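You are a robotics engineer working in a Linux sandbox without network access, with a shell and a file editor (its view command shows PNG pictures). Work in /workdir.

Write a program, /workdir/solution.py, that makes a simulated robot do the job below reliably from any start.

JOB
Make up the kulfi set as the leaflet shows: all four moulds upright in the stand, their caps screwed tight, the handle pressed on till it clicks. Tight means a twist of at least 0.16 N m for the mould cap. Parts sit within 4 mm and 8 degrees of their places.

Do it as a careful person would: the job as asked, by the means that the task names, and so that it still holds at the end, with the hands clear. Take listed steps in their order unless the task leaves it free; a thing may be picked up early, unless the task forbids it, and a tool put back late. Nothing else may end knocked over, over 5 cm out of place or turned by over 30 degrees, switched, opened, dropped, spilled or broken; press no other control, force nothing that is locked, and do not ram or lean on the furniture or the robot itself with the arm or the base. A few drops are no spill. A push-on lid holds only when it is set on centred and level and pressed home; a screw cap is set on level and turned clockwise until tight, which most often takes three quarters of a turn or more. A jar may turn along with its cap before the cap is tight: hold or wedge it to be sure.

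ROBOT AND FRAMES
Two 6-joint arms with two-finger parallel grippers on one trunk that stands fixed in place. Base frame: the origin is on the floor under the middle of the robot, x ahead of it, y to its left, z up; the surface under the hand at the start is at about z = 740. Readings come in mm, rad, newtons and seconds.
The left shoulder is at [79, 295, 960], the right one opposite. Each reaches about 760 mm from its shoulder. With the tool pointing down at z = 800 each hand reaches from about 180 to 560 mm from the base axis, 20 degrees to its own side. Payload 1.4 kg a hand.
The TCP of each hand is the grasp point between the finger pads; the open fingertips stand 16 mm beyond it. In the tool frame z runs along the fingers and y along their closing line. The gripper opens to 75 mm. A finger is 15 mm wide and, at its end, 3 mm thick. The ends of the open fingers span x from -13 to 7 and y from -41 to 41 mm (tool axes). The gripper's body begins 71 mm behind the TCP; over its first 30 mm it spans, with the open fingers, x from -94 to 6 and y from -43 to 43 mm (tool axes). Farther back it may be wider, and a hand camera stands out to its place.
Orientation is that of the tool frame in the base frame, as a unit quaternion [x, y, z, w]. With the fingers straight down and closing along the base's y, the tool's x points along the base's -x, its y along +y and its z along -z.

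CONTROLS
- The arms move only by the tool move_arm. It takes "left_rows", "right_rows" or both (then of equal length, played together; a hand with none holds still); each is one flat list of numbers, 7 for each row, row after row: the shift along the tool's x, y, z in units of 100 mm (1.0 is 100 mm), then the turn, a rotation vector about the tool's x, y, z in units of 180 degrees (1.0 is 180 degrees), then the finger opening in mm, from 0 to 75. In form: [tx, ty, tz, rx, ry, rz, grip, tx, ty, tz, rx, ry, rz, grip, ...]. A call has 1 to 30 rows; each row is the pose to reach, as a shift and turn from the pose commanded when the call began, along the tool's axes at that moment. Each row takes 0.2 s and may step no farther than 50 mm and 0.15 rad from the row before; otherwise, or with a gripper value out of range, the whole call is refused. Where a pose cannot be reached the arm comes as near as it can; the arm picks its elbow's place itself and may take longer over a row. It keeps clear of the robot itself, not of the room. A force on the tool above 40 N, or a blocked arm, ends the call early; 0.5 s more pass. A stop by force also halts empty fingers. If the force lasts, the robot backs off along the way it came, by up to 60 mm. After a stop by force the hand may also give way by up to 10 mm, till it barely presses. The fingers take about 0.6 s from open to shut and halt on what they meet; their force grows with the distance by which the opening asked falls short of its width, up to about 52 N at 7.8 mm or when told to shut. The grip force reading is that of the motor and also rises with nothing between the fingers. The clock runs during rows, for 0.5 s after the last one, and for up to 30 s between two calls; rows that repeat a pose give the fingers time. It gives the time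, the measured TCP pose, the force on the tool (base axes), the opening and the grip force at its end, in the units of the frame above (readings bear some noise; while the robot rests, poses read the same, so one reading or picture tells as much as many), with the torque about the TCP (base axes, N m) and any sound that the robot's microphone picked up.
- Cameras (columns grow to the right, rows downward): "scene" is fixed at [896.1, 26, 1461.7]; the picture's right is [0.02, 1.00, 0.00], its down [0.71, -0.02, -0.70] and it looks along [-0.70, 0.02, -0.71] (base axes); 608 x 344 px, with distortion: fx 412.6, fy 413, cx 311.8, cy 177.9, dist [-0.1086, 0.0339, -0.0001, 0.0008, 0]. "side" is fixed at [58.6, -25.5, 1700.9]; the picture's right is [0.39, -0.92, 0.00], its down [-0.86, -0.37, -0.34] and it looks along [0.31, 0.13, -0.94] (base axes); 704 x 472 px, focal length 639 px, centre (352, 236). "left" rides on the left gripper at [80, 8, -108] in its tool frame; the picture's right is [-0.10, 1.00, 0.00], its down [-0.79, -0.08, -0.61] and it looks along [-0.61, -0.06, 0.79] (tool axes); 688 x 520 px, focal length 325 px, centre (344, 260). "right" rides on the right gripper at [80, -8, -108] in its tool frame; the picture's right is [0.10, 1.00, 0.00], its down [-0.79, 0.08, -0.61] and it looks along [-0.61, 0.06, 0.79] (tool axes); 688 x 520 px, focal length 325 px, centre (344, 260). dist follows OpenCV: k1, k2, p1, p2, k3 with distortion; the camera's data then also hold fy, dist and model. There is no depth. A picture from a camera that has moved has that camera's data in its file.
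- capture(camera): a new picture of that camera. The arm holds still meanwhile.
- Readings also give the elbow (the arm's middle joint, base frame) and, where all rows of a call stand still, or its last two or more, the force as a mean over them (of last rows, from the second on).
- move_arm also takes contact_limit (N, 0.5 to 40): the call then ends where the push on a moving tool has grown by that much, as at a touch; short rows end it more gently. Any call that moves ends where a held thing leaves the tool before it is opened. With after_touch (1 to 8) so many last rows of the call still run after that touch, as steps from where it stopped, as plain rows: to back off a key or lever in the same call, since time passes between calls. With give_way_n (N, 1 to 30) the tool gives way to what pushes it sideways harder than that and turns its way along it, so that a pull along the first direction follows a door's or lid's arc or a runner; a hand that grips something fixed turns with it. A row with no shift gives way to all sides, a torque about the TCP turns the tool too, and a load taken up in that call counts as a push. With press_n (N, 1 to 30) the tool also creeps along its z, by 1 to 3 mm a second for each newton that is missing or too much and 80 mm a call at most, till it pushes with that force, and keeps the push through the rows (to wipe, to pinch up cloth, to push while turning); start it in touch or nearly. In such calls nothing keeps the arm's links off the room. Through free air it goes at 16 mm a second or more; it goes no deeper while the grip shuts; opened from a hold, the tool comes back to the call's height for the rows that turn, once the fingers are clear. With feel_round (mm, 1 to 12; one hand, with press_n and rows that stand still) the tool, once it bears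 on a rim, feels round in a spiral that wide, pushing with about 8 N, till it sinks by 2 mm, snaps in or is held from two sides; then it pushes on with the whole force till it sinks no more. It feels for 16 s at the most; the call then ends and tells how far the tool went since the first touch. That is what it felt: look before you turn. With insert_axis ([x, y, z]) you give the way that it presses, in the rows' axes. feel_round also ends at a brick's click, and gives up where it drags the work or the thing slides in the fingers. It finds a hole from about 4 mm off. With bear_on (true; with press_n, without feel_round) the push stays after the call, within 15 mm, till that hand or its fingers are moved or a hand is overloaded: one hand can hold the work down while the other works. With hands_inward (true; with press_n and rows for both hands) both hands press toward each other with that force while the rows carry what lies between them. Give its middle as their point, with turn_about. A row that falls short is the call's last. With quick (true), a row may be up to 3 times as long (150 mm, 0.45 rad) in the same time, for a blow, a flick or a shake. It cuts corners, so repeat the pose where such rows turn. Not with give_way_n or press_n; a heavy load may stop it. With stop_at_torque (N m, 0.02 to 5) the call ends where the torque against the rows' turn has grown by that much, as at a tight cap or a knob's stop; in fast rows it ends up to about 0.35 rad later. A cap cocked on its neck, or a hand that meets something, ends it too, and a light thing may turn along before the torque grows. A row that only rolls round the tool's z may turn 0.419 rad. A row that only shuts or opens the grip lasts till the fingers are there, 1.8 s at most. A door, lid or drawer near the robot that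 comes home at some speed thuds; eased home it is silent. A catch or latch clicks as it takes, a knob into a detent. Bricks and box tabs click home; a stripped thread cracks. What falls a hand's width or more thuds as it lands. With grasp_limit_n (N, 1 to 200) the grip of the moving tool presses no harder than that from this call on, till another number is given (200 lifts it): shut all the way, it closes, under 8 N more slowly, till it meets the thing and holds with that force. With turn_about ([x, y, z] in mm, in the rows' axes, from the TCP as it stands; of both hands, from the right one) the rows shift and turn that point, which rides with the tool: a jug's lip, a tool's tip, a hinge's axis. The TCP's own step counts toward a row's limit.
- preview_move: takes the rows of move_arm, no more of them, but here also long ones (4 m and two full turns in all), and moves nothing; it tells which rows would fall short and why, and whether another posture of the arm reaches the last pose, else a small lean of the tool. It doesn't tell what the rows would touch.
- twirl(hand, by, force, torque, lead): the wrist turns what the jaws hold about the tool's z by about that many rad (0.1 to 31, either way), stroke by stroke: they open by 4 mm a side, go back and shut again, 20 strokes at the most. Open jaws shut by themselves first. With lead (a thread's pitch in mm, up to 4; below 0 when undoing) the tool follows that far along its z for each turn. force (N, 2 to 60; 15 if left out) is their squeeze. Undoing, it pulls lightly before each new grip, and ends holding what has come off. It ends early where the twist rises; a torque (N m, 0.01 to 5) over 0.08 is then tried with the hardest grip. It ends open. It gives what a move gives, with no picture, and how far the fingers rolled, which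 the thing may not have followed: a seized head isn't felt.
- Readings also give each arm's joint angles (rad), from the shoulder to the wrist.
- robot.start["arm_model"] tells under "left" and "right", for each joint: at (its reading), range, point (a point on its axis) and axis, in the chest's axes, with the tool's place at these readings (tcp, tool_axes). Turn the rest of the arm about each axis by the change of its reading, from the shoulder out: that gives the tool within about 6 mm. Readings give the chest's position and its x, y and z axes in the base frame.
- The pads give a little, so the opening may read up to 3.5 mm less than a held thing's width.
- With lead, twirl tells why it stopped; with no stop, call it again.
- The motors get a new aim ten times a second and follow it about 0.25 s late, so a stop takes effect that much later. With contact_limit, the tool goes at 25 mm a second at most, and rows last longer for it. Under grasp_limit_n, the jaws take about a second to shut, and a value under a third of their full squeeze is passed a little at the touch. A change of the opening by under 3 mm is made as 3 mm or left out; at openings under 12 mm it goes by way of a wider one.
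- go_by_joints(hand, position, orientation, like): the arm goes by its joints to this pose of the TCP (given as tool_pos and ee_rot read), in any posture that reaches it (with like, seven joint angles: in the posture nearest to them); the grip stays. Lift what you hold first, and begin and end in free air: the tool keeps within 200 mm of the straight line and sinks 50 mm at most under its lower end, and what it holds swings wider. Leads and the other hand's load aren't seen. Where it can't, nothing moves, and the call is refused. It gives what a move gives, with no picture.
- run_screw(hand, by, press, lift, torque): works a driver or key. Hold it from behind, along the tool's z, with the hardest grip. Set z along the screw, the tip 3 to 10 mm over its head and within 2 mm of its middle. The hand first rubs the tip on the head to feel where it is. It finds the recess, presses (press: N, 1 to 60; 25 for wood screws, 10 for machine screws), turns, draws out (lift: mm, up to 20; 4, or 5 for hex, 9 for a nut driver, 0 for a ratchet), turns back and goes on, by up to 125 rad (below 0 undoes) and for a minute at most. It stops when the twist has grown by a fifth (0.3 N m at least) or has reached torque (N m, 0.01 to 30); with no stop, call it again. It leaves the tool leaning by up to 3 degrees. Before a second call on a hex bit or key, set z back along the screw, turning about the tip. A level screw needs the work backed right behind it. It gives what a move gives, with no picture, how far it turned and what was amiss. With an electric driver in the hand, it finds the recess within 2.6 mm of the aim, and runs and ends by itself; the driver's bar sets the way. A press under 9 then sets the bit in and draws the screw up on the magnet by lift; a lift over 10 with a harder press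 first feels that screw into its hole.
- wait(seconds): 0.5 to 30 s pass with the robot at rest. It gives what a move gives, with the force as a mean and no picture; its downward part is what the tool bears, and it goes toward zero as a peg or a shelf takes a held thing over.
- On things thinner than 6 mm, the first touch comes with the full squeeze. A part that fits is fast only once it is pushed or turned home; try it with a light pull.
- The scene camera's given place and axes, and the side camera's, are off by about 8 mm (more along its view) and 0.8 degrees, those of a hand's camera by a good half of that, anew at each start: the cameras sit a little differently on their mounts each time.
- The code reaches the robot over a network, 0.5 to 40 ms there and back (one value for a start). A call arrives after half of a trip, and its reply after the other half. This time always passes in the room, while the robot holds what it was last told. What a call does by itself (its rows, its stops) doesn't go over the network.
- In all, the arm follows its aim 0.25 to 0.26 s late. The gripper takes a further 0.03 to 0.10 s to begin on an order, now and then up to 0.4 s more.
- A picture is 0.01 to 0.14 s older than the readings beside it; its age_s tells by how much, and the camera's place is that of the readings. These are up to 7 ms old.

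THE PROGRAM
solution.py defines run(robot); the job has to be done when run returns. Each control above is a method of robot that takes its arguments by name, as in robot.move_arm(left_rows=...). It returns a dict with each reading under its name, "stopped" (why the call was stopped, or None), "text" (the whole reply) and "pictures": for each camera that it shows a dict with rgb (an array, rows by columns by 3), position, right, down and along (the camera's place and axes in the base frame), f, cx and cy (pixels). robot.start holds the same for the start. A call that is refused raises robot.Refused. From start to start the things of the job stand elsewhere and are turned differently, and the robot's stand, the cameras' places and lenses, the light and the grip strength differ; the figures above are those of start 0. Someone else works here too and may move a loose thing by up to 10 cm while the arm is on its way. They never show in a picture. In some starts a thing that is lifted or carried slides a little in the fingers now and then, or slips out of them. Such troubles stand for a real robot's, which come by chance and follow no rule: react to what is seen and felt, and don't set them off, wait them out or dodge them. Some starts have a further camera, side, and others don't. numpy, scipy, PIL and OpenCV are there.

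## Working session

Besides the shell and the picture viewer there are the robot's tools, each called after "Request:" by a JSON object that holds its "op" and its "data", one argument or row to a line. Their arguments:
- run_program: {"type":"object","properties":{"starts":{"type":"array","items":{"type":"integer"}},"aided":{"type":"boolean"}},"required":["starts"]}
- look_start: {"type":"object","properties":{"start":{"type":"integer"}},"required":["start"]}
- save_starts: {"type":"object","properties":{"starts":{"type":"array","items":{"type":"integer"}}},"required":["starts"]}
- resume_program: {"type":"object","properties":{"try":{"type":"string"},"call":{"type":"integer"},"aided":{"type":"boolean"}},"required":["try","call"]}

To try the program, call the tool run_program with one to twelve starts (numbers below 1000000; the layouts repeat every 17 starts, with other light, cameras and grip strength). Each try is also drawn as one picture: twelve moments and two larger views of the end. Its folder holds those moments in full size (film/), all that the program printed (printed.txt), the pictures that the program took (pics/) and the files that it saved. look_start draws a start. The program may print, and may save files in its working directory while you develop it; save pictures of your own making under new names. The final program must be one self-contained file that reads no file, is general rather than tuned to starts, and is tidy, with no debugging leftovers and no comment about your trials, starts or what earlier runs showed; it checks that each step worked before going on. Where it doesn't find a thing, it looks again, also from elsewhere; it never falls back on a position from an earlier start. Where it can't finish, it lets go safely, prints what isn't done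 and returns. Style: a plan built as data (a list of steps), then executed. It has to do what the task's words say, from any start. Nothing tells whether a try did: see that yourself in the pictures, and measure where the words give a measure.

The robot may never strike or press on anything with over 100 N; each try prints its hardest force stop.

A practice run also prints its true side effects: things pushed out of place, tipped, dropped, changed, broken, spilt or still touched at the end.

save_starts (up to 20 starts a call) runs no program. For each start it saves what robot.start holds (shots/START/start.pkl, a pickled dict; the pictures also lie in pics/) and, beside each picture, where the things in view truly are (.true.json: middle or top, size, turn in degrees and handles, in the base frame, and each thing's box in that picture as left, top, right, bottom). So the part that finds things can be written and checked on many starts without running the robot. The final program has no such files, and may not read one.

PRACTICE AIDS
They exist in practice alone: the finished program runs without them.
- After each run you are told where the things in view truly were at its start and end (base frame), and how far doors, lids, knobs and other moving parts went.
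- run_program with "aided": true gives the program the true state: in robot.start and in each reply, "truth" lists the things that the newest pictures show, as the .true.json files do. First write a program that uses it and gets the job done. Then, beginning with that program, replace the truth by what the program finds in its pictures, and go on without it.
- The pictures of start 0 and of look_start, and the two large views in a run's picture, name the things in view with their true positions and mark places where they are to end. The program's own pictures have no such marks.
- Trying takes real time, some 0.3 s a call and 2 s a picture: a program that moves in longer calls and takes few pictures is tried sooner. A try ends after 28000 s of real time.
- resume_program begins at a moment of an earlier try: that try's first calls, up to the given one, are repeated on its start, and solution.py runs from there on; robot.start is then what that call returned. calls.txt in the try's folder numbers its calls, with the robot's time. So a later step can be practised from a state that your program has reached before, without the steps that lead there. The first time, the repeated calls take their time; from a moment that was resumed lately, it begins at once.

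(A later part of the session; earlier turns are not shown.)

```bash
cd /workdir; python3 -c "
import json,glob,pickle
for s in range(17):
    d=pickle.load(open(f'shots/{s}/start.pkl','rb'))
    th={}
    for f in glob.glob(f'shots/{s}/pics/*.true.json'):
        for o in json.load(open(f))['things']:
            th[(o['name'],tuple(o['centre']))]=o
    print('---',s,[ (c,d['pictures'][c]['rgb'].shape[:2]) for c in d['pictures'] if c in('scene','side')], [int(x) for x in d['pictures']['scene']['position']])
    out=[]
    for (n,c),o in sorted(th.items()):
        if n=='kulfi mould': continue
        out.append(f\"{n.split()[-1]}{[int(x) for x in c]}\"+(f\"y{o['yaw']:.0f}\" if 'cap' not in n else '')+(f\"t{o['tilt']}\" if o['tilt'] else ''))
    print('  ',' '.join(out))
"
python3 -c "
from PIL import Image
ims=[Image.open(f'/workdir/shots/{s}/pics/000_scene.png').convert('RGB') for s in range(17)]
W=Image.new('RGB',(640*3,400*3))
for i,im in enumerate(ims[:9]):
    im=im.copy(); im.thumbnail((640,400)); W.paste(im,((i%3)*640,(i//3)*400))
W.save('/tmp/m1.png')
W=Image.new('RGB',(640*3,400*3))
for i,im in enumerate(ims[9:]):
    im=im.copy(); im.thumbnail((640,400)); W.paste(im,((i%3)*640,(i//3)*400))
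W.save('/tmp/m2.png')
"
```

```text
--- 0 [('scene', (344, 608)), ('side', (472, 704))] [896, 26, 1461]
   board[365, 55, 750]y-90 leaflet[640, 60, 873]y-94 stand[415, 55, 779]y-90 cap[282, 121, 760] cap[289, -102, 760] cap[363, -234, 760] cap[456, -157, 760] handle[266, -197, 763]y-87t87
--- 1 [('scene', (344, 608)), ('side', (472, 704))] [991, -210, 1448]
   board[465, 105, 750]y-90 stand[515, 105, 779]y-90 cap[389, -133, 760] cap[433, -224, 757]t24 cap[519, -224, 757]t24 cap[525, -47, 760] handle[362, 175, 763]y5t87
--- 2 [('scene', (344, 608)), ('side', (472, 704))] [653, -561, 1470]
   board[365, 55, 750]y-90 leaflet[649, -13, 873]y-93 stand[415, 55, 779]y-90 cap[275, -216, 760] cap[413, -88, 760] cap[448, -177, 760] cap[485, -277, 756]t21 handle[363, -272, 757]y-83t96
--- 3 [('scene', (344, 608)), ('side', (472, 704))] [786, -405, 1482]
   board[365, 105, 750]y-90 leaflet[667, 121, 873]y-92 stand[415, 105, 779]y-90 cap[284, -95, 760] cap[326, -200, 760] cap[439, -24, 760] cap[505, -229, 755]t18 handle[445, -195, 763]y-106t87
--- 4 [('scene', (344, 608)), ('side', (472, 704))] [22, 643, 1892]
   board[465, 105, 750]y-90 stand[515, 105, 779]y-90 cap[364, 101, 760] cap[379, -203, 760] cap[526, -224, 757]t24 cap[598, -162, 760] handle[453, 237, 763]y87t87
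--- 5 [('scene', (344, 608)), ('side', (472, 704))] [805, 414, 1576]
   board[465, 55, 750]y-90 leaflet[748, 154, 873]y-87 stand[515, 55, 779]y-90 cap[359, 131, 760] cap[499, -271, 759]t27 cap[581, -182, 760] cap[584, -272, 758]t25 handle[417, -200, 763]y-23t87
--- 6 [('scene', (344, 608)), ('side', (472, 704))] [818, 272, 1572]
   board[415, 55, 750]y-90 leaflet[698, 130, 873]y-91 stand[465, 55, 779]y-90 cap[316, -50, 760] cap[323, 82, 760] cap[333, 162, 760] cap[527, -136, 760] handle[430, 163, 765]y89t90
--- 7 [('scene', (344, 608)), ('side', (472, 704))] [769, -425, 1552]
   board[415, 5, 750]y-90 leaflet[715, 20, 873]y-79 stand[465, 5, 779]y-90 cap[321, -294, 760] cap[404, -281, 760] cap[423, -169, 760] cap[575, -265, 757]t23 handle[317, 14, 763]y-99t87
--- 8 [('scene', (344, 608)), ('side', (472, 704))] [832, 148, 1557]
   board[365, 105, 750]y-90 leaflet[662, 70, 873]y-90 stand[415, 105, 779]y-90 cap[263, -155, 760] cap[405, -211, 760] cap[433, -26, 760] cap[437, -126, 760] handle[348, -65, 763]y-57t87
--- 9 [('scene', (344, 608)), ('side', (472, 704))] [560, 581, 1567]
   board[415, 105, 750]y-90 leaflet[685, 174, 873]y-92 stand[465, 105, 779]y-90 cap[330, -155, 760] cap[397, -27, 760] cap[496, -223, 758]t24 cap[502, -45, 760] handle[543, -124, 759]y-78t93
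--- 10 [('scene', (344, 608)), ('side', (472, 704))] [732, -463, 1380]
   board[315, 55, 750]y-90 leaflet[609, 139, 873]y-94 stand[365, 55, 779]y-90 cap[223, 73, 760] cap[225, -203, 760] cap[339, -154, 760] cap[340, -69, 760] handle[210, -12, 763]y-60t87
--- 11 [('scene', (344, 608)), ('side', (472, 704))] [936, 321, 1330]
   board[415, -45, 750]y-90 leaflet[706, -82, 873]y-90 stand[465, -45, 779]y-90 cap[317, -82, 760] cap[340, -329, 760] cap[382, -184, 760] cap[494, -291, 760] handle[421, -373, 757]y135t96
--- 12 [('scene', (344, 608)), ('side', (472, 704))] [1001, 516, 1370]
   board[465, 5, 750]y-90 stand[515, 5, 779]y-90 cap[368, -43, 760] cap[369, -305, 760] cap[384, -128, 760] cap[529, -231, 760] handle[428, -233, 763]y-80t87
--- 13 [('scene', (344, 608)), ('side', (472, 704))] [754, 435, 1434]
   board[365, 5, 750]y-90 leaflet[643, 67, 873]y-85 stand[415, 5, 779]y-90 cap[271, -46, 760] cap[345, -321, 759]t27 cap[378, -134, 760] cap[418, -248, 760] handle[263, -215, 763]y-143t87
--- 14 [('scene', (344, 608)), ('side', (472, 704))] [823, 553, 1343]
   board[465, 5, 750]y-90 stand[515, 5, 779]y-90 cap[381, -70, 760] cap[465, -277, 760] cap[540, -287, 760] cap[574, -140, 760] handle[615, -293, 758]y1t97
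--- 15 [('scene', (344, 608)), ('side', (472, 704))] [788, -383, 1511]
   board[415, 55, 750]y-90 leaflet[707, 14, 873]y-96 stand[465, 55, 779]y-90 cap[344, -241, 760] cap[359, -100, 760] cap[461, -274, 757]t24 cap[465, -133, 760] handle[323, -17, 763]y98t87
--- 16 [('scene', (344, 608)), ('side', (472, 704))] [817, -250, 1577]
   board[315, -45, 750]y-90 leaflet[614, -25, 873]y-96 stand[365, -45, 779]y-90 cap[220, -176, 760] cap[262, -322, 760] cap[356, -355, 760] cap[482, -354, 755]t17 handle[433, -209, 763]y6t85
```

View /tmp/m1.png

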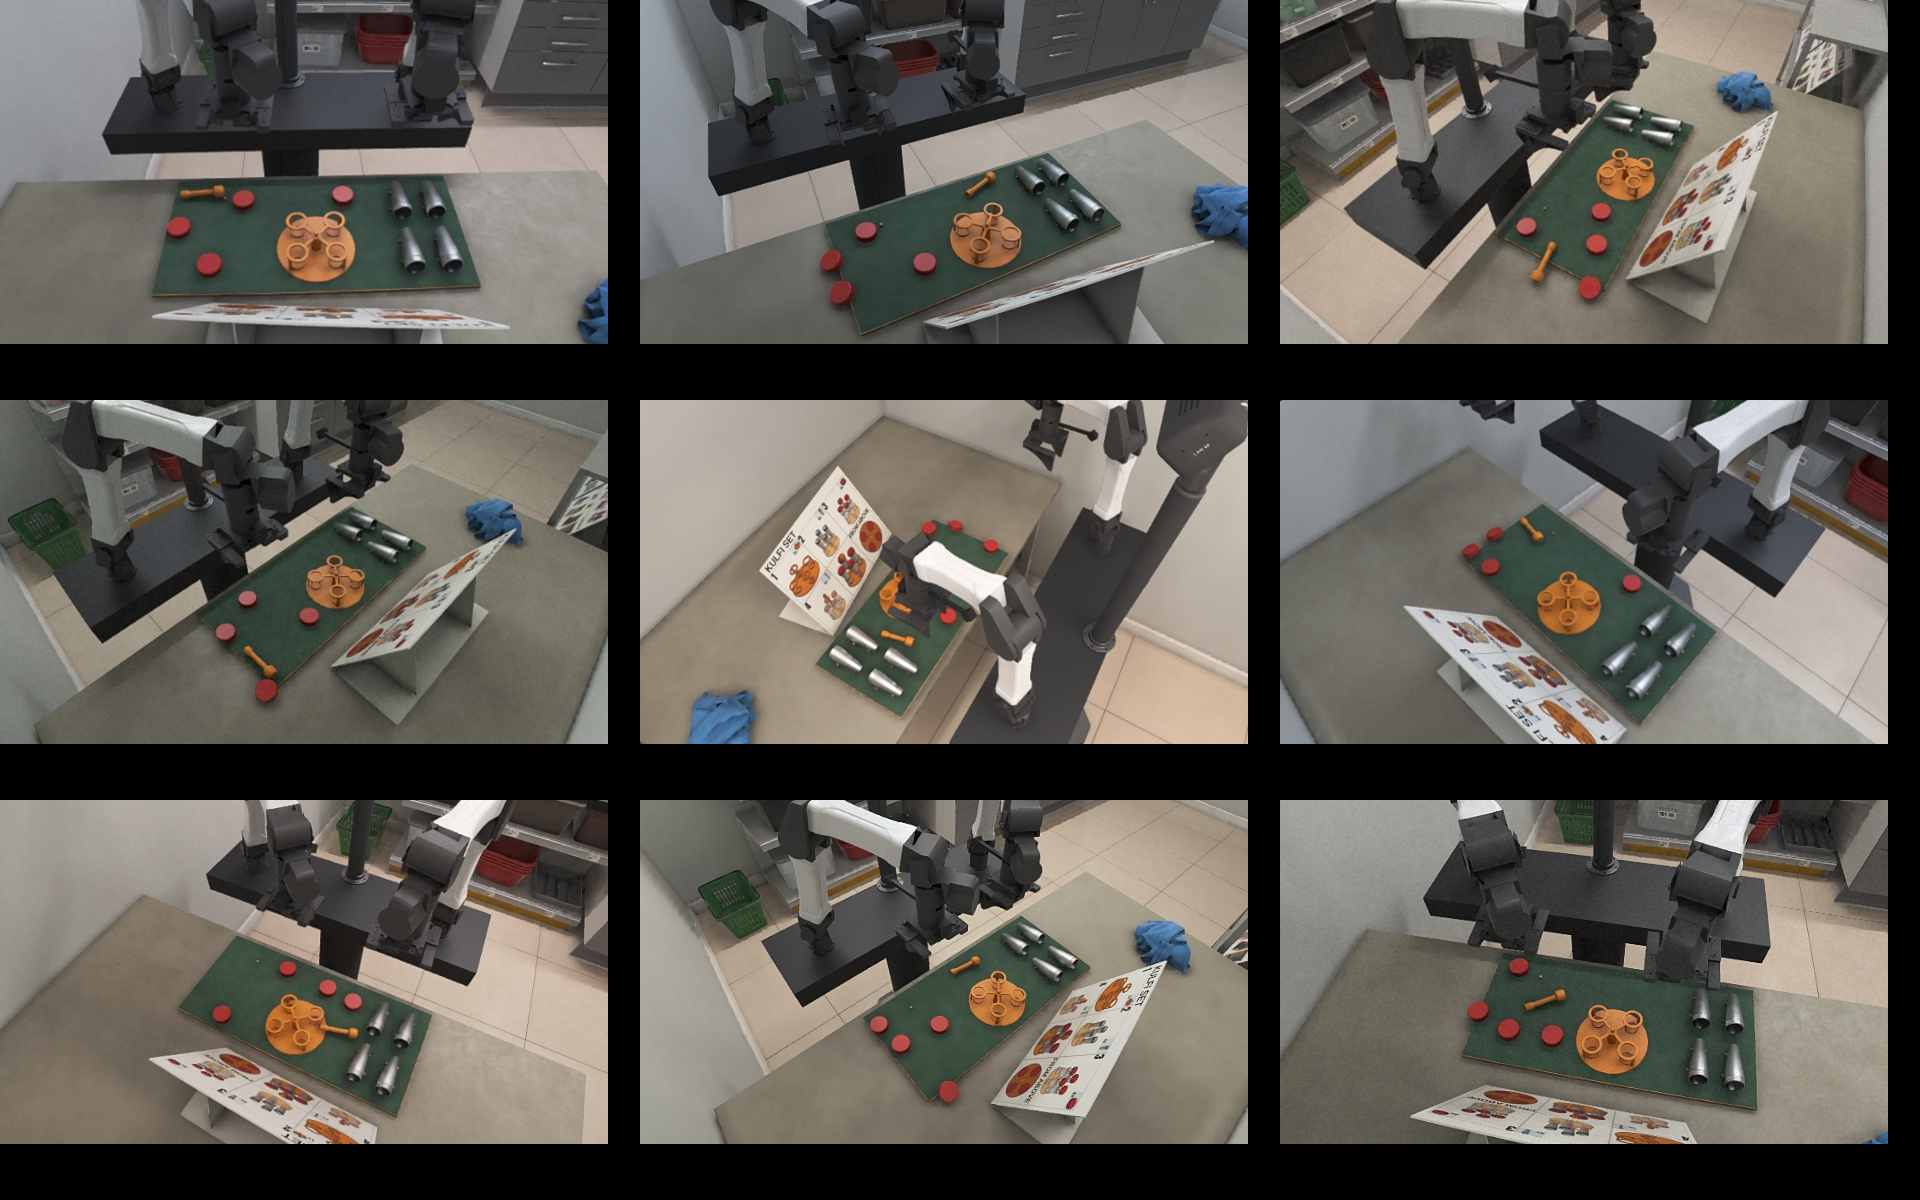

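View /tmp/m2.png

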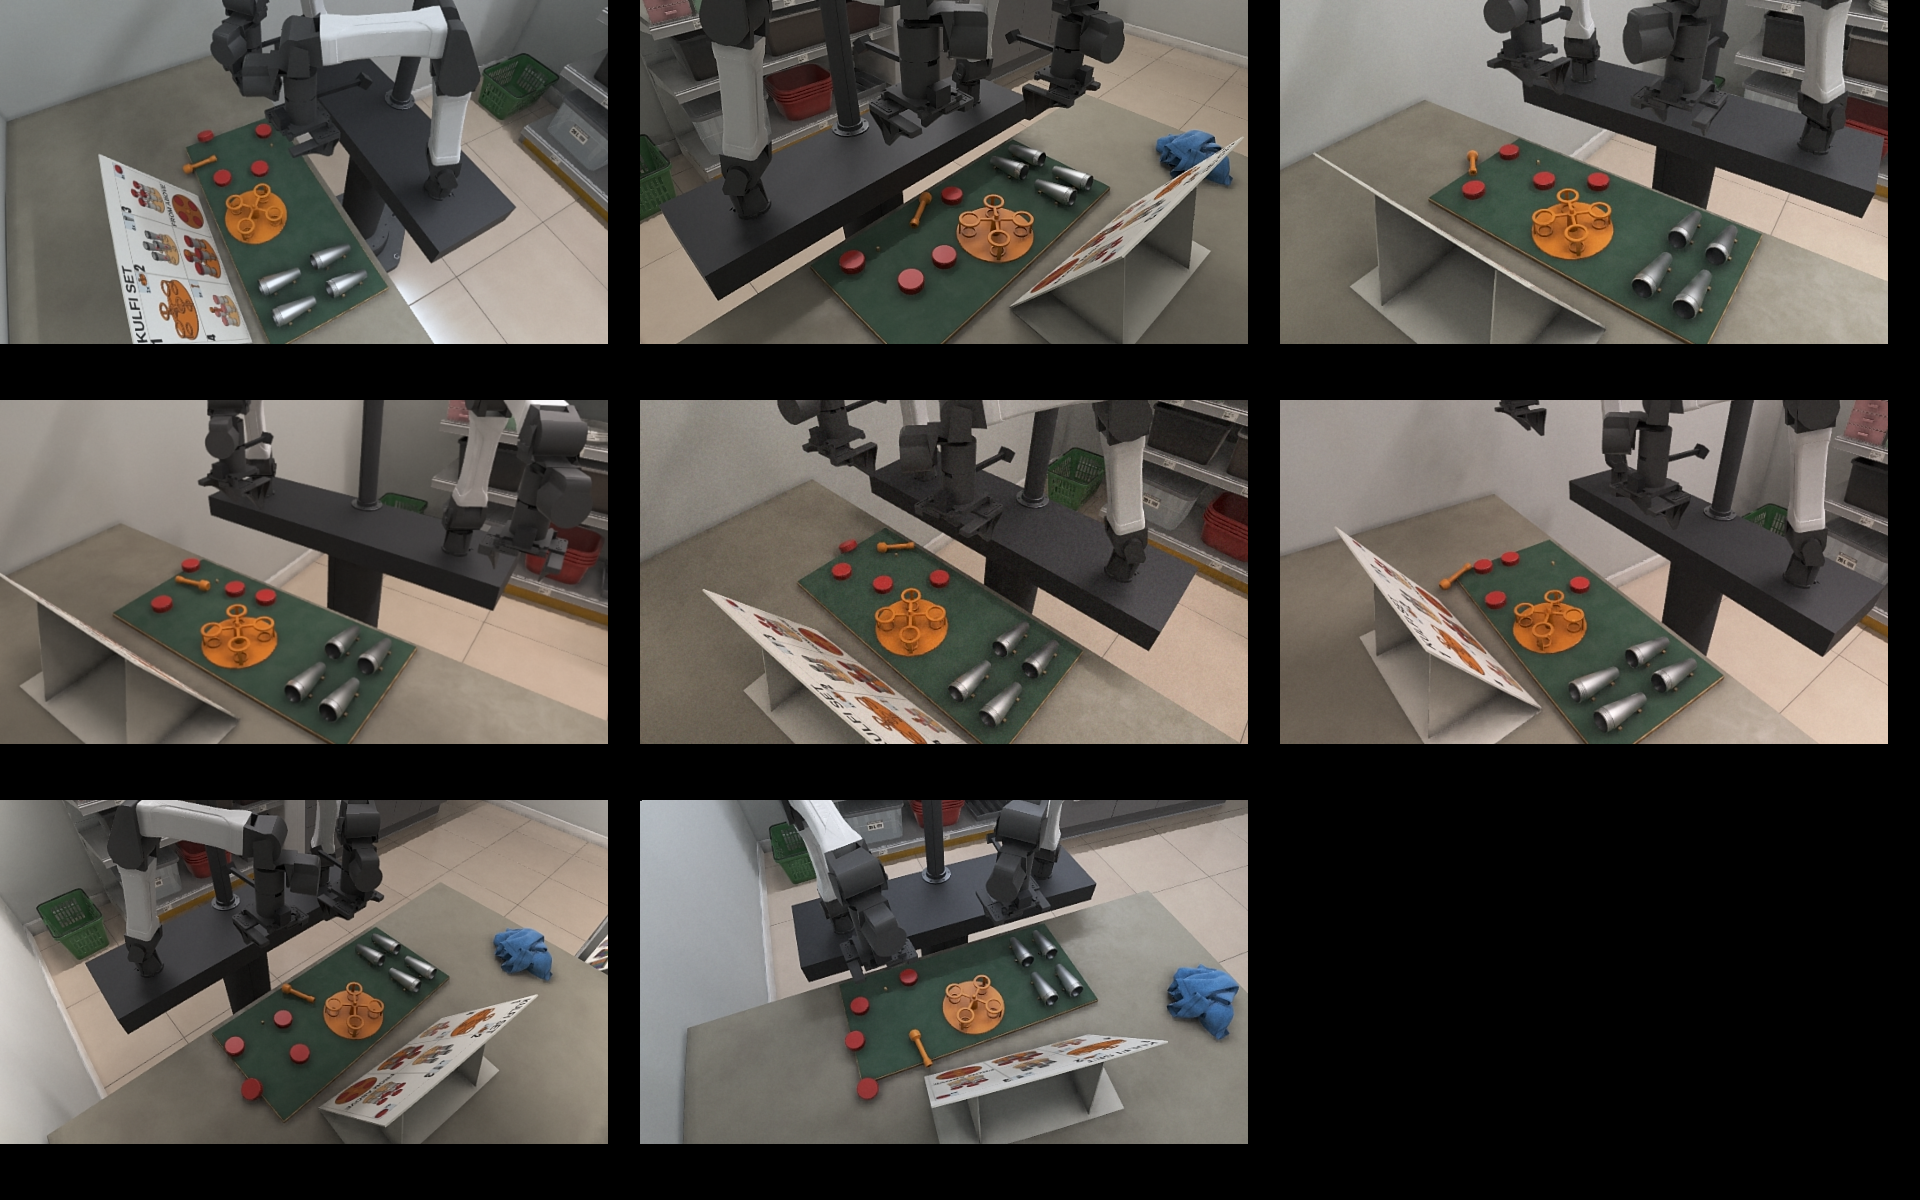

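```bash
cd /workdir; python3 -c "
from PIL import Image
ims=[Image.open(f'/workdir/shots/{s}/pics/000_side.png').convert('RGB') for s in range(17)]
W=Image.new('RGB',(470*4,315*4))
for i,im in enumerate(ims[1:]):
    im=im.copy(); im.thumbnail((470,315)); W.paste(im,((i%4)*470,(i//4)*315))
W.save('/tmp/m1.png')
im=Image.open('/workdir/shots/0/pics/000_side.png').convert('RGB').crop((170,0,630,300)).resize((1380,900),Image.LANCZOS); im.save('/tmp/m2.png')
"
```

```text
(no output)
```

View /tmp/m1.png

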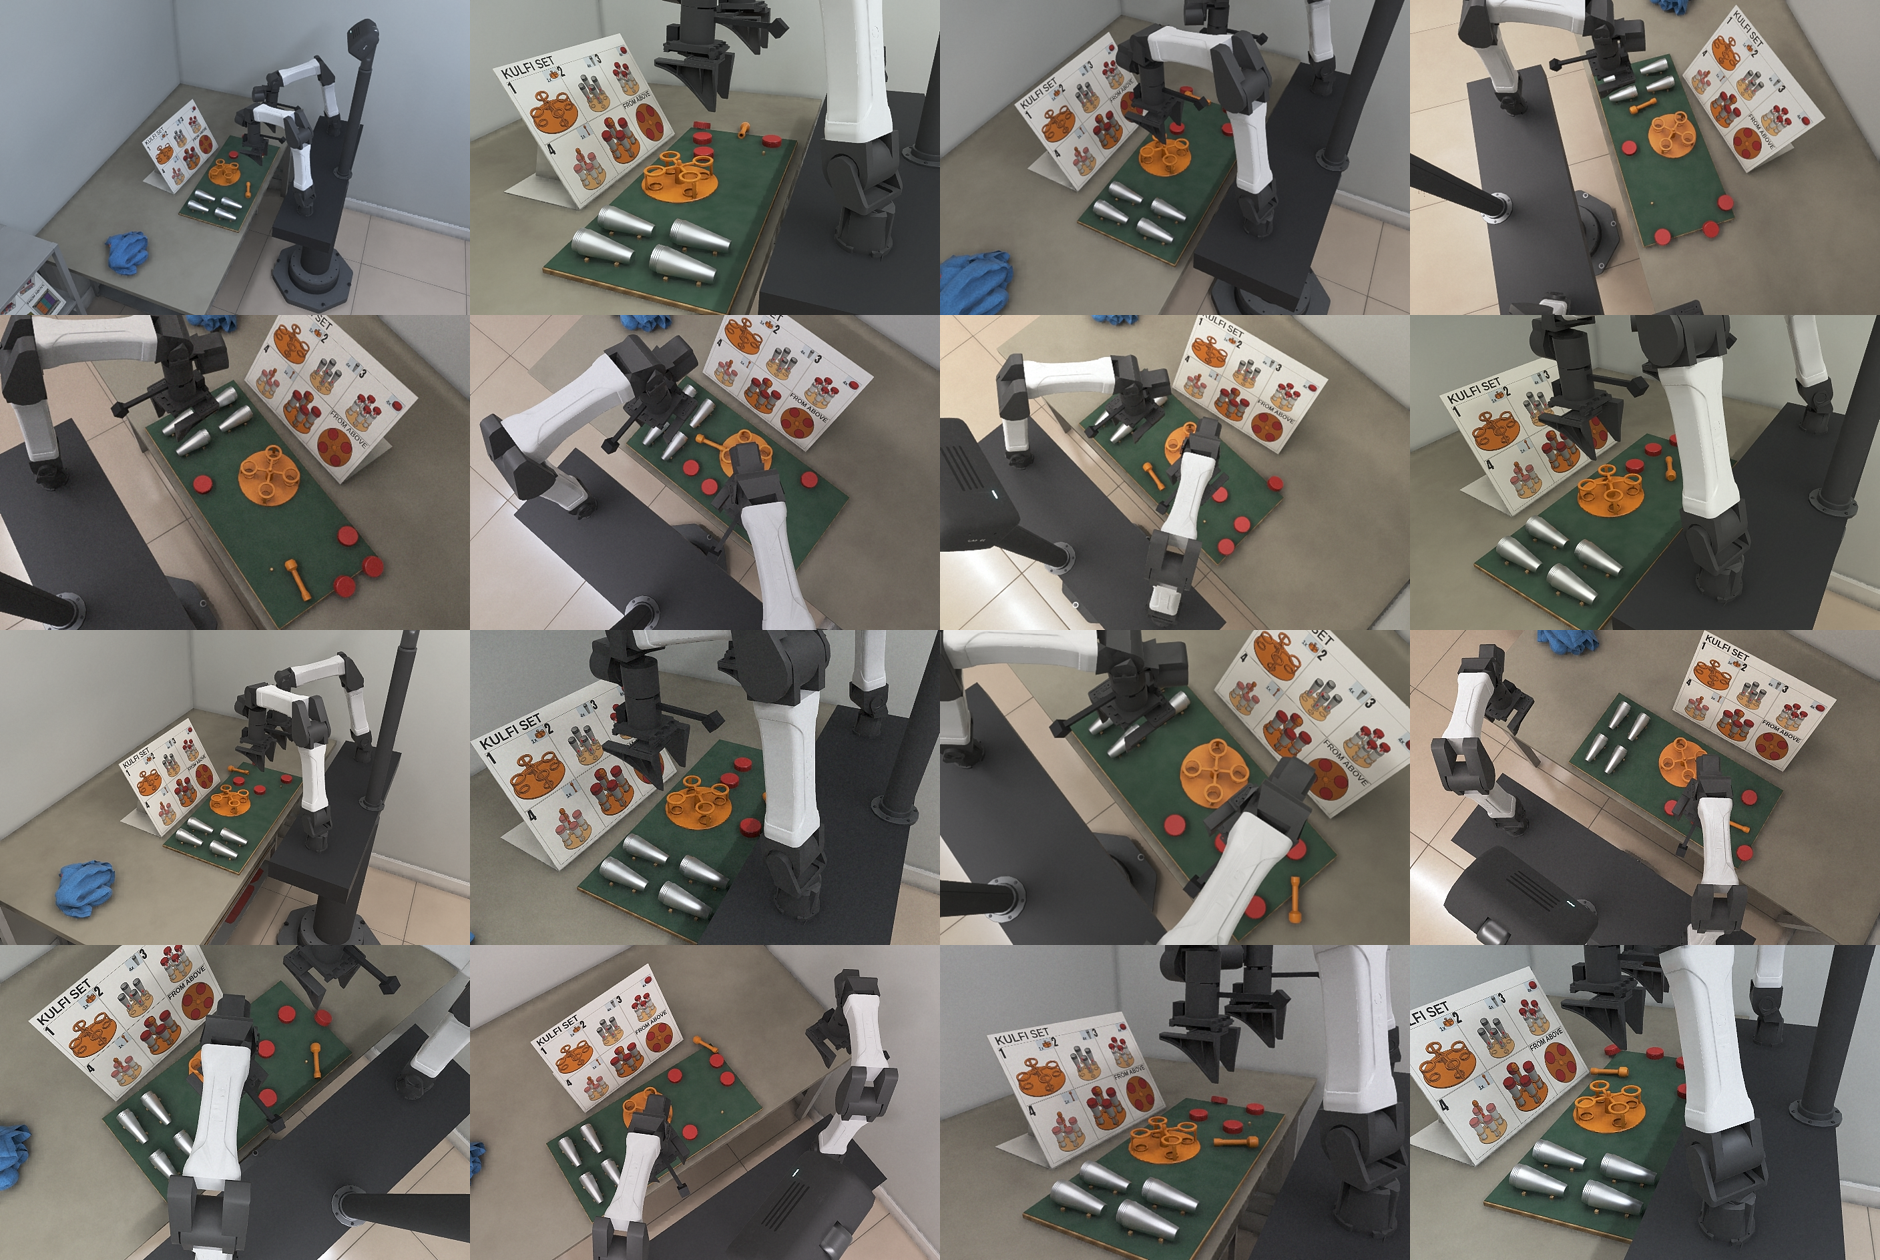

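View /tmp/m2.png

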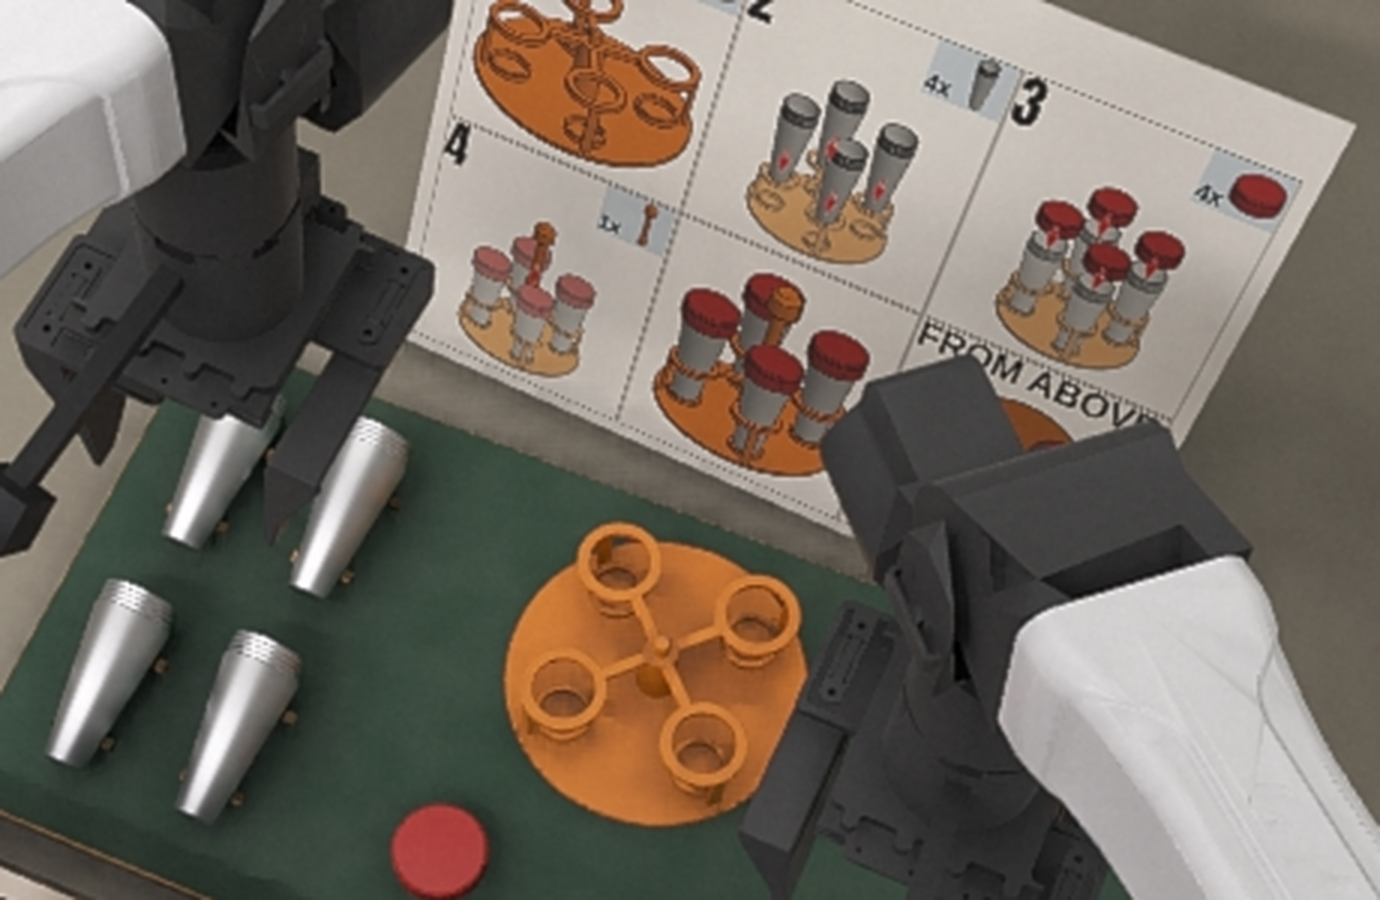

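```bash
cd /workdir; python3 -c "
from PIL import Image
a=Image.open('/workdir/shots/2/pics/000_side.png').convert('RGB').crop((130,160,490,440)).resize((1440,1120),Image.LANCZOS); a.save('/tmp/m2.png')
W=Image.new('RGB',(688*3,520*2))
for i,(s,c) in enumerate([(2,'left'),(2,'right'),(7,'left'),(10,'left'),(10,'right'),(16,'right')]):
    W.paste(Image.open(f'/workdir/shots/{s}/pics/000_{c}.png').convert('RGB'),((i%3)*688,(i//3)*520))
W.save('/tmp/m1.png')
"
```

```text
(no output)
```

View /tmp/m1.png

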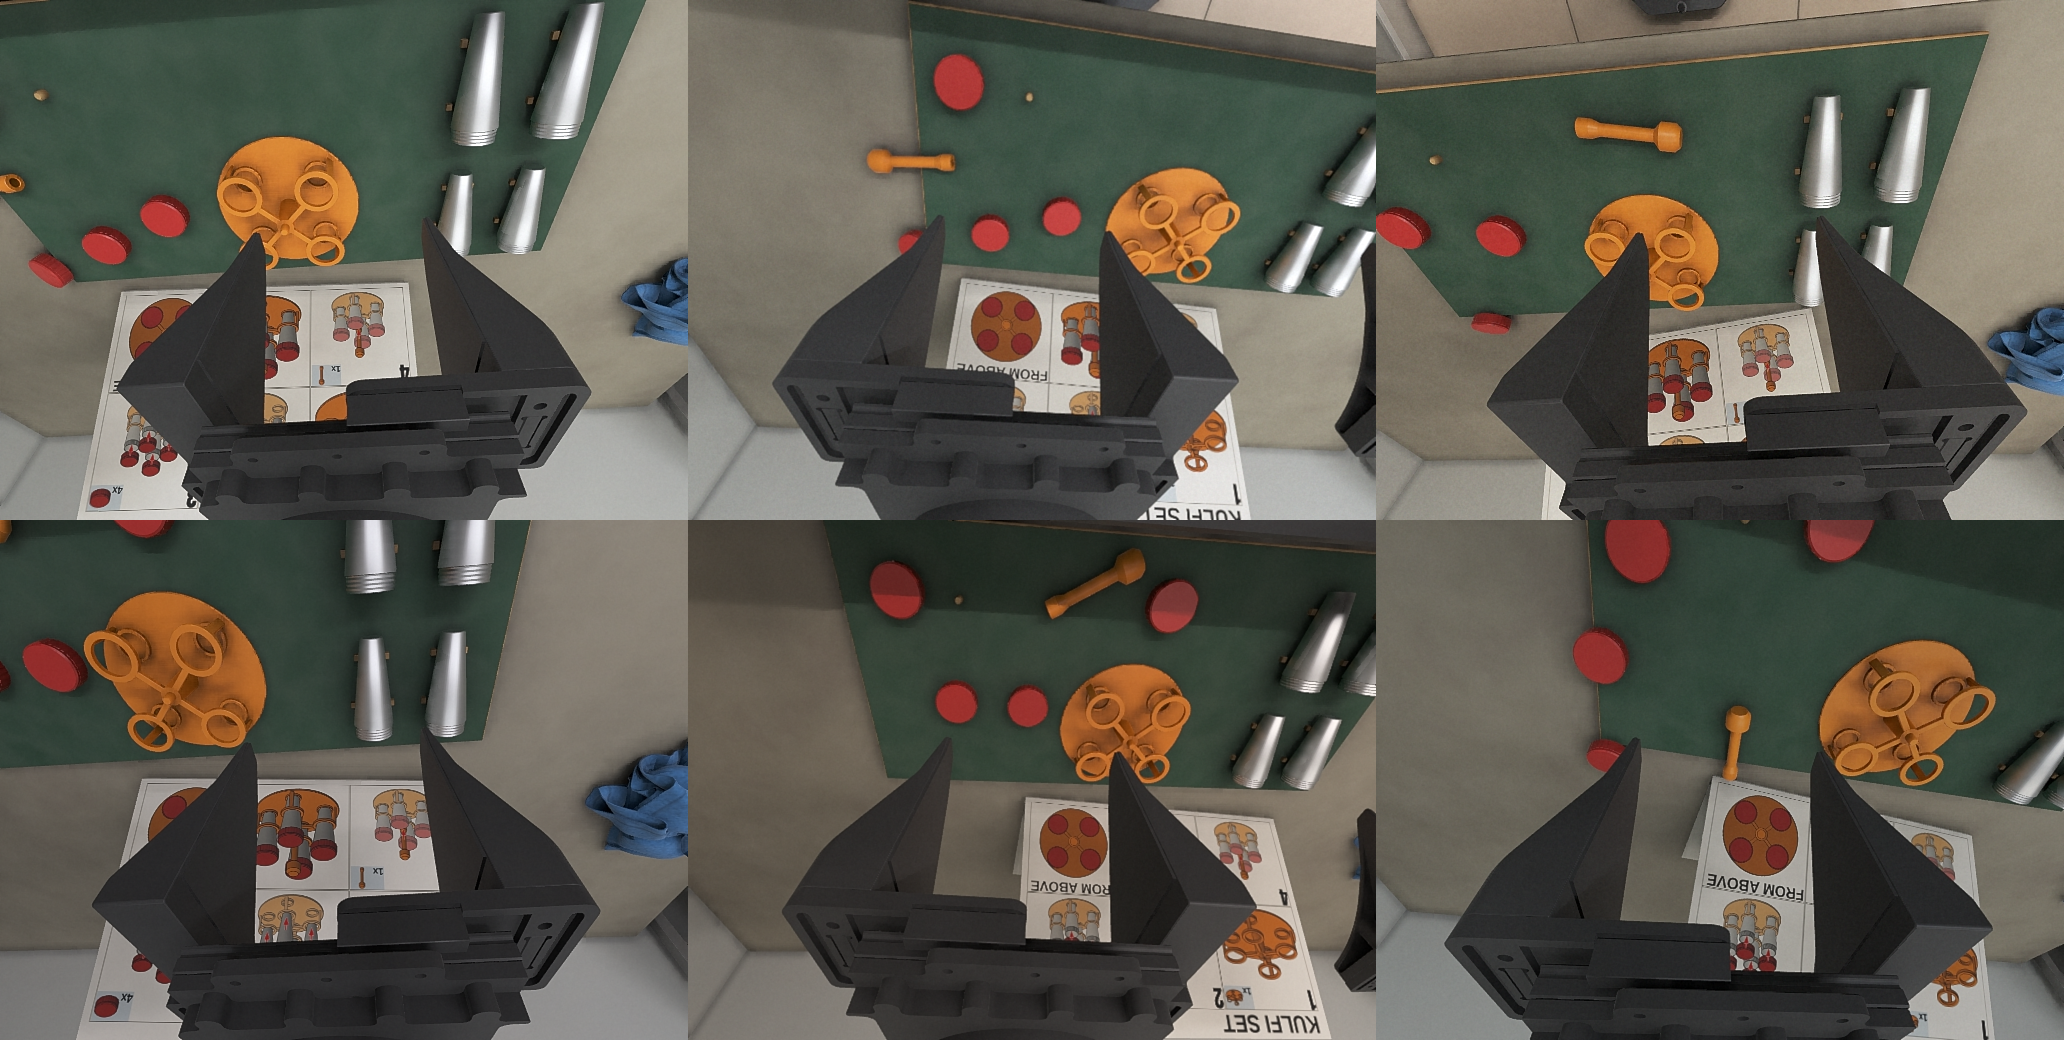

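View /tmp/m2.png

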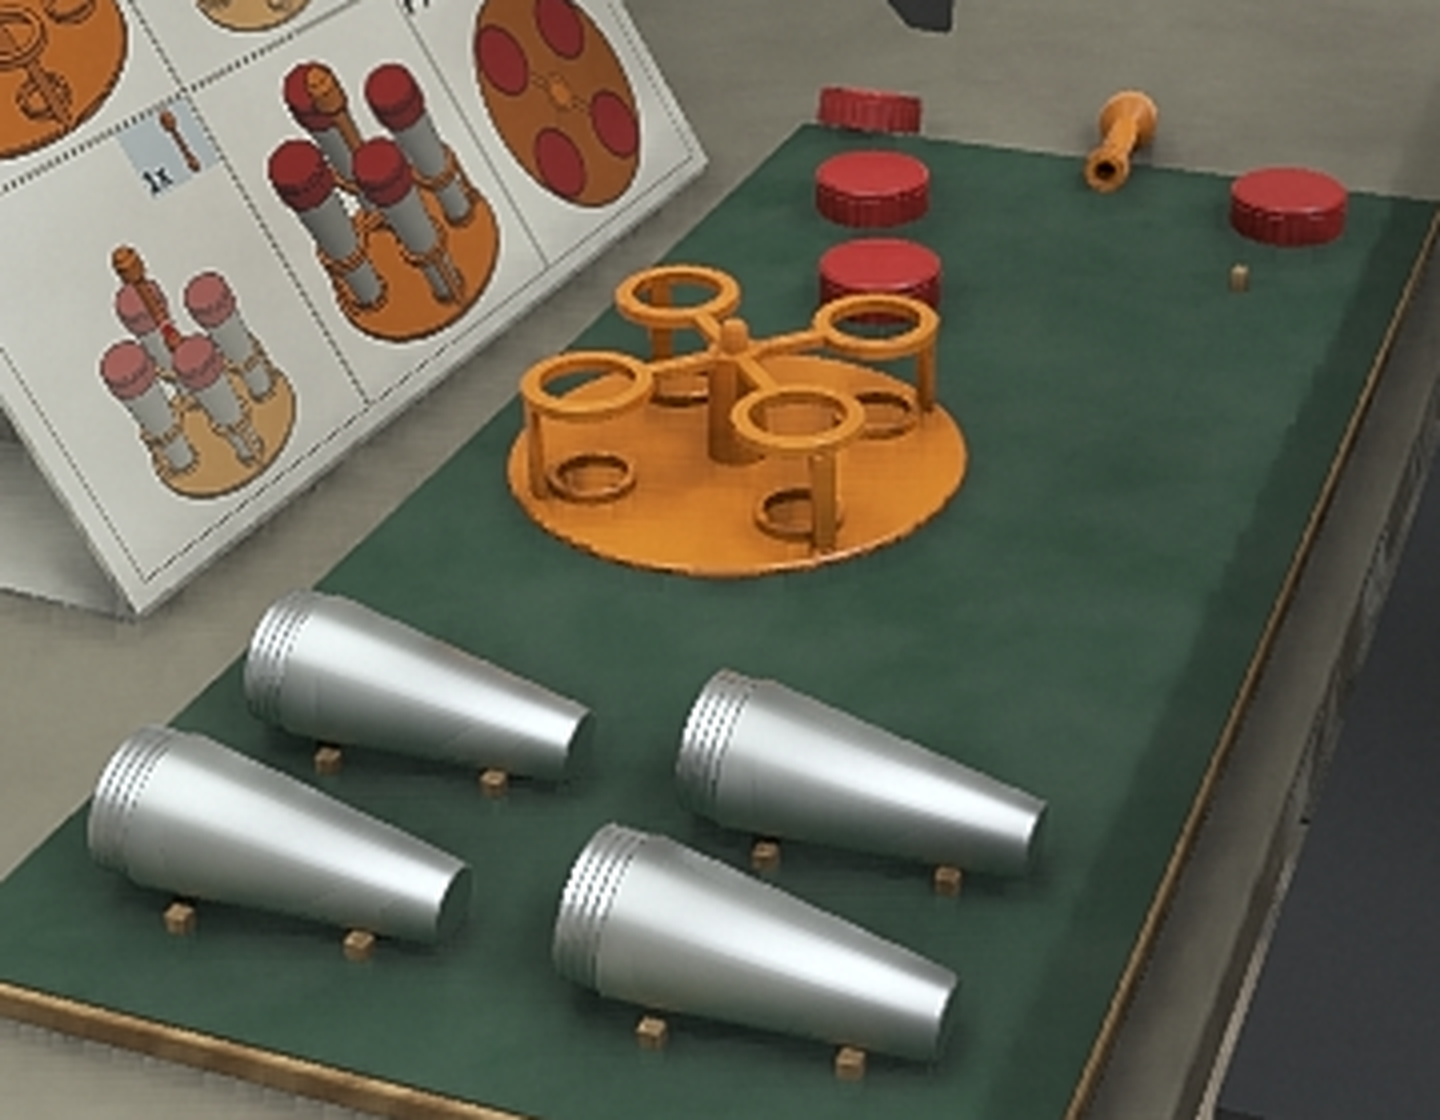

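Request:
{"op": "look_start", "data": {
  "start": 2
}}

```text
t: 0.0
left_tool_pos: [310.1, 124.9, 972.9]
left_ee_rot: [0.001, 1.0, 0.004, 0.0]
left_ft_force: [0.6, 0.5, -0.1]
left_wrist_torque: [0.05, 0.0, -0.02]
left_grip_width: 75.1
left_grasp_force: 0.1
left_joint angles: [0.541, 0.272, 0.0, 1.541, 1.332, 1.578, 0.538]
left_elbow: [137.8, 253.2, 1213.9]
right_tool_pos: [299.8, -145.4, 1013.2]
right_ee_rot: [-0.001, 1.0, 0.002, -0.002]
right_ft_force: [-0.2, -1.1, 0.7]
right_wrist_torque: [0.0, 0.03, 0.02]
right_grip_width: 75.1
right_grasp_force: 0.0
right_joint angles: [0.497, 0.204, 0.0, 1.468, 1.471, 1.566, 0.494]
right_elbow: [125.0, -265.2, 1219.1]
chest position: [-0.0, 0.0, 960.0]
chest axes: [[1.0, 0.0, 0.0], [0.0, 1.0, 0.0], [0.0, 0.0, 1.0]]
pictures: runs/002_start2/pics/000_scene.png, runs/002_start2/pics/000_right.png, runs/002_start2/pics/000_left.png, runs/002_start2/pics/000_side.png
```

View /workdir/runs/002_start2/pics/000_side.png

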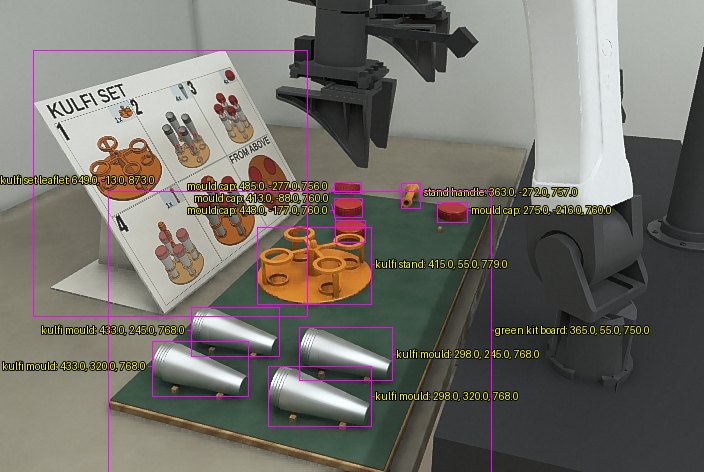

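```bash
cd /workdir; ls -R runs; cat shots/2/pics/000_left.true.json | python3 -m json.tool | tr -d ' \n' | cut -c1-1500; echo; which gcc g++ cc; python3 -c "import matplotlib" ; python3 -c "import mujoco"; python3 -c "import numba"
```

```text
runs:
002_start2

runs/002_start2:
pics

runs/002_start2/pics:
000_left.json
000_left.png
000_right.json
000_right.png
000_scene.json
000_scene.png
000_side.json
000_side.png
{"time_s":0.0,"things":[{"name":"kulfimould","centre":[298.0,245.0,768.0],"size":[42.0,41.0,97.0],"yaw":-90.0,"tilt":83,"foot_top_z":[742.0,794.0],"box":[450,11,505,146]},{"name":"kulfimould","centre":[298.0,320.0,768.0],"size":[42.0,41.0,97.0],"yaw":-90.0,"tilt":83,"foot_top_z":[742.0,794.0],"box":[528,2,605,139]},{"name":"kulfimould","centre":[433.0,245.0,768.0],"size":[42.0,41.0,97.0],"yaw":-90.0,"tilt":83,"foot_top_z":[742.0,794.0],"box":[438,169,473,257]},{"name":"kulfimould","centre":[433.0,320.0,768.0],"size":[42.0,41.0,97.0],"yaw":-90.0,"tilt":83,"foot_top_z":[742.0,794.0],"box":[496,164,546,254]},{"name":"mouldcap","centre":[448.0,-177.0,760.0],"size":[49.0,49.0,17.0],"yaw":-131.0,"tilt":0,"foot_top_z":[752.0,769.0],"box":[82,226,132,264]},{"name":"mouldcap","centre":[275.0,-216.0,760.0],"size":[49.0,49.0,17.0],"yaw":147.0,"tilt":0,"foot_top_z":[752.0,769.0]},{"name":"mouldcap","centre":[413.0,-88.0,760.0],"size":[49.0,49.0,17.0],"yaw":152.0,"tilt":0,"foot_top_z":[752.0,769.0],"box":[140,195,190,237]},{"name":"mouldcap","centre":[485.0,-277.0,756.0],"size":[49.0,49.0,17.0],"yaw":-31.0,"tilt":21,"foot_top_z":[737.0,776.0],"box":[28,253,74,288]},{"name":"standhandle","centre":[363.0,-272.0,757.0],"size":[26.0,26.0,97.0],"yaw":-83.0,"tilt":96,"foot_top_z":[739.0,775.0],"box":[0,174,25,193]},{"name":"greenkitboard","centre":[365.0,55.0,750.0],"size":[640.0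,300.0,21.0],"yaw":-90.0,"tilt":0,"foot_top_z":[740.0,761.0],"box":[0,0,646,282]},{"name":"kulfistand","centre":[415.
which: no gcc in (/usr/local/sbin:/usr/local/bin:/usr/sbin:/usr/bin:/sbin:/bin)
which: no g++ in (/usr/local/sbin:/usr/local/bin:/usr/sbin:/usr/bin:/sbin:/bin)
which: no cc in (/usr/local/sbin:/usr/local/bin:/usr/sbin:/usr/bin:/sbin:/bin)
Traceback (most recent call last):
  File "<string>", line 1, in <module>
    import matplotlib
ModuleNotFoundError: No module named 'matplotlib'
Traceback (most recent call last):
  File "<string>", line 1, in <module>
    import numba
ModuleNotFoundError: No module named 'numba'
```

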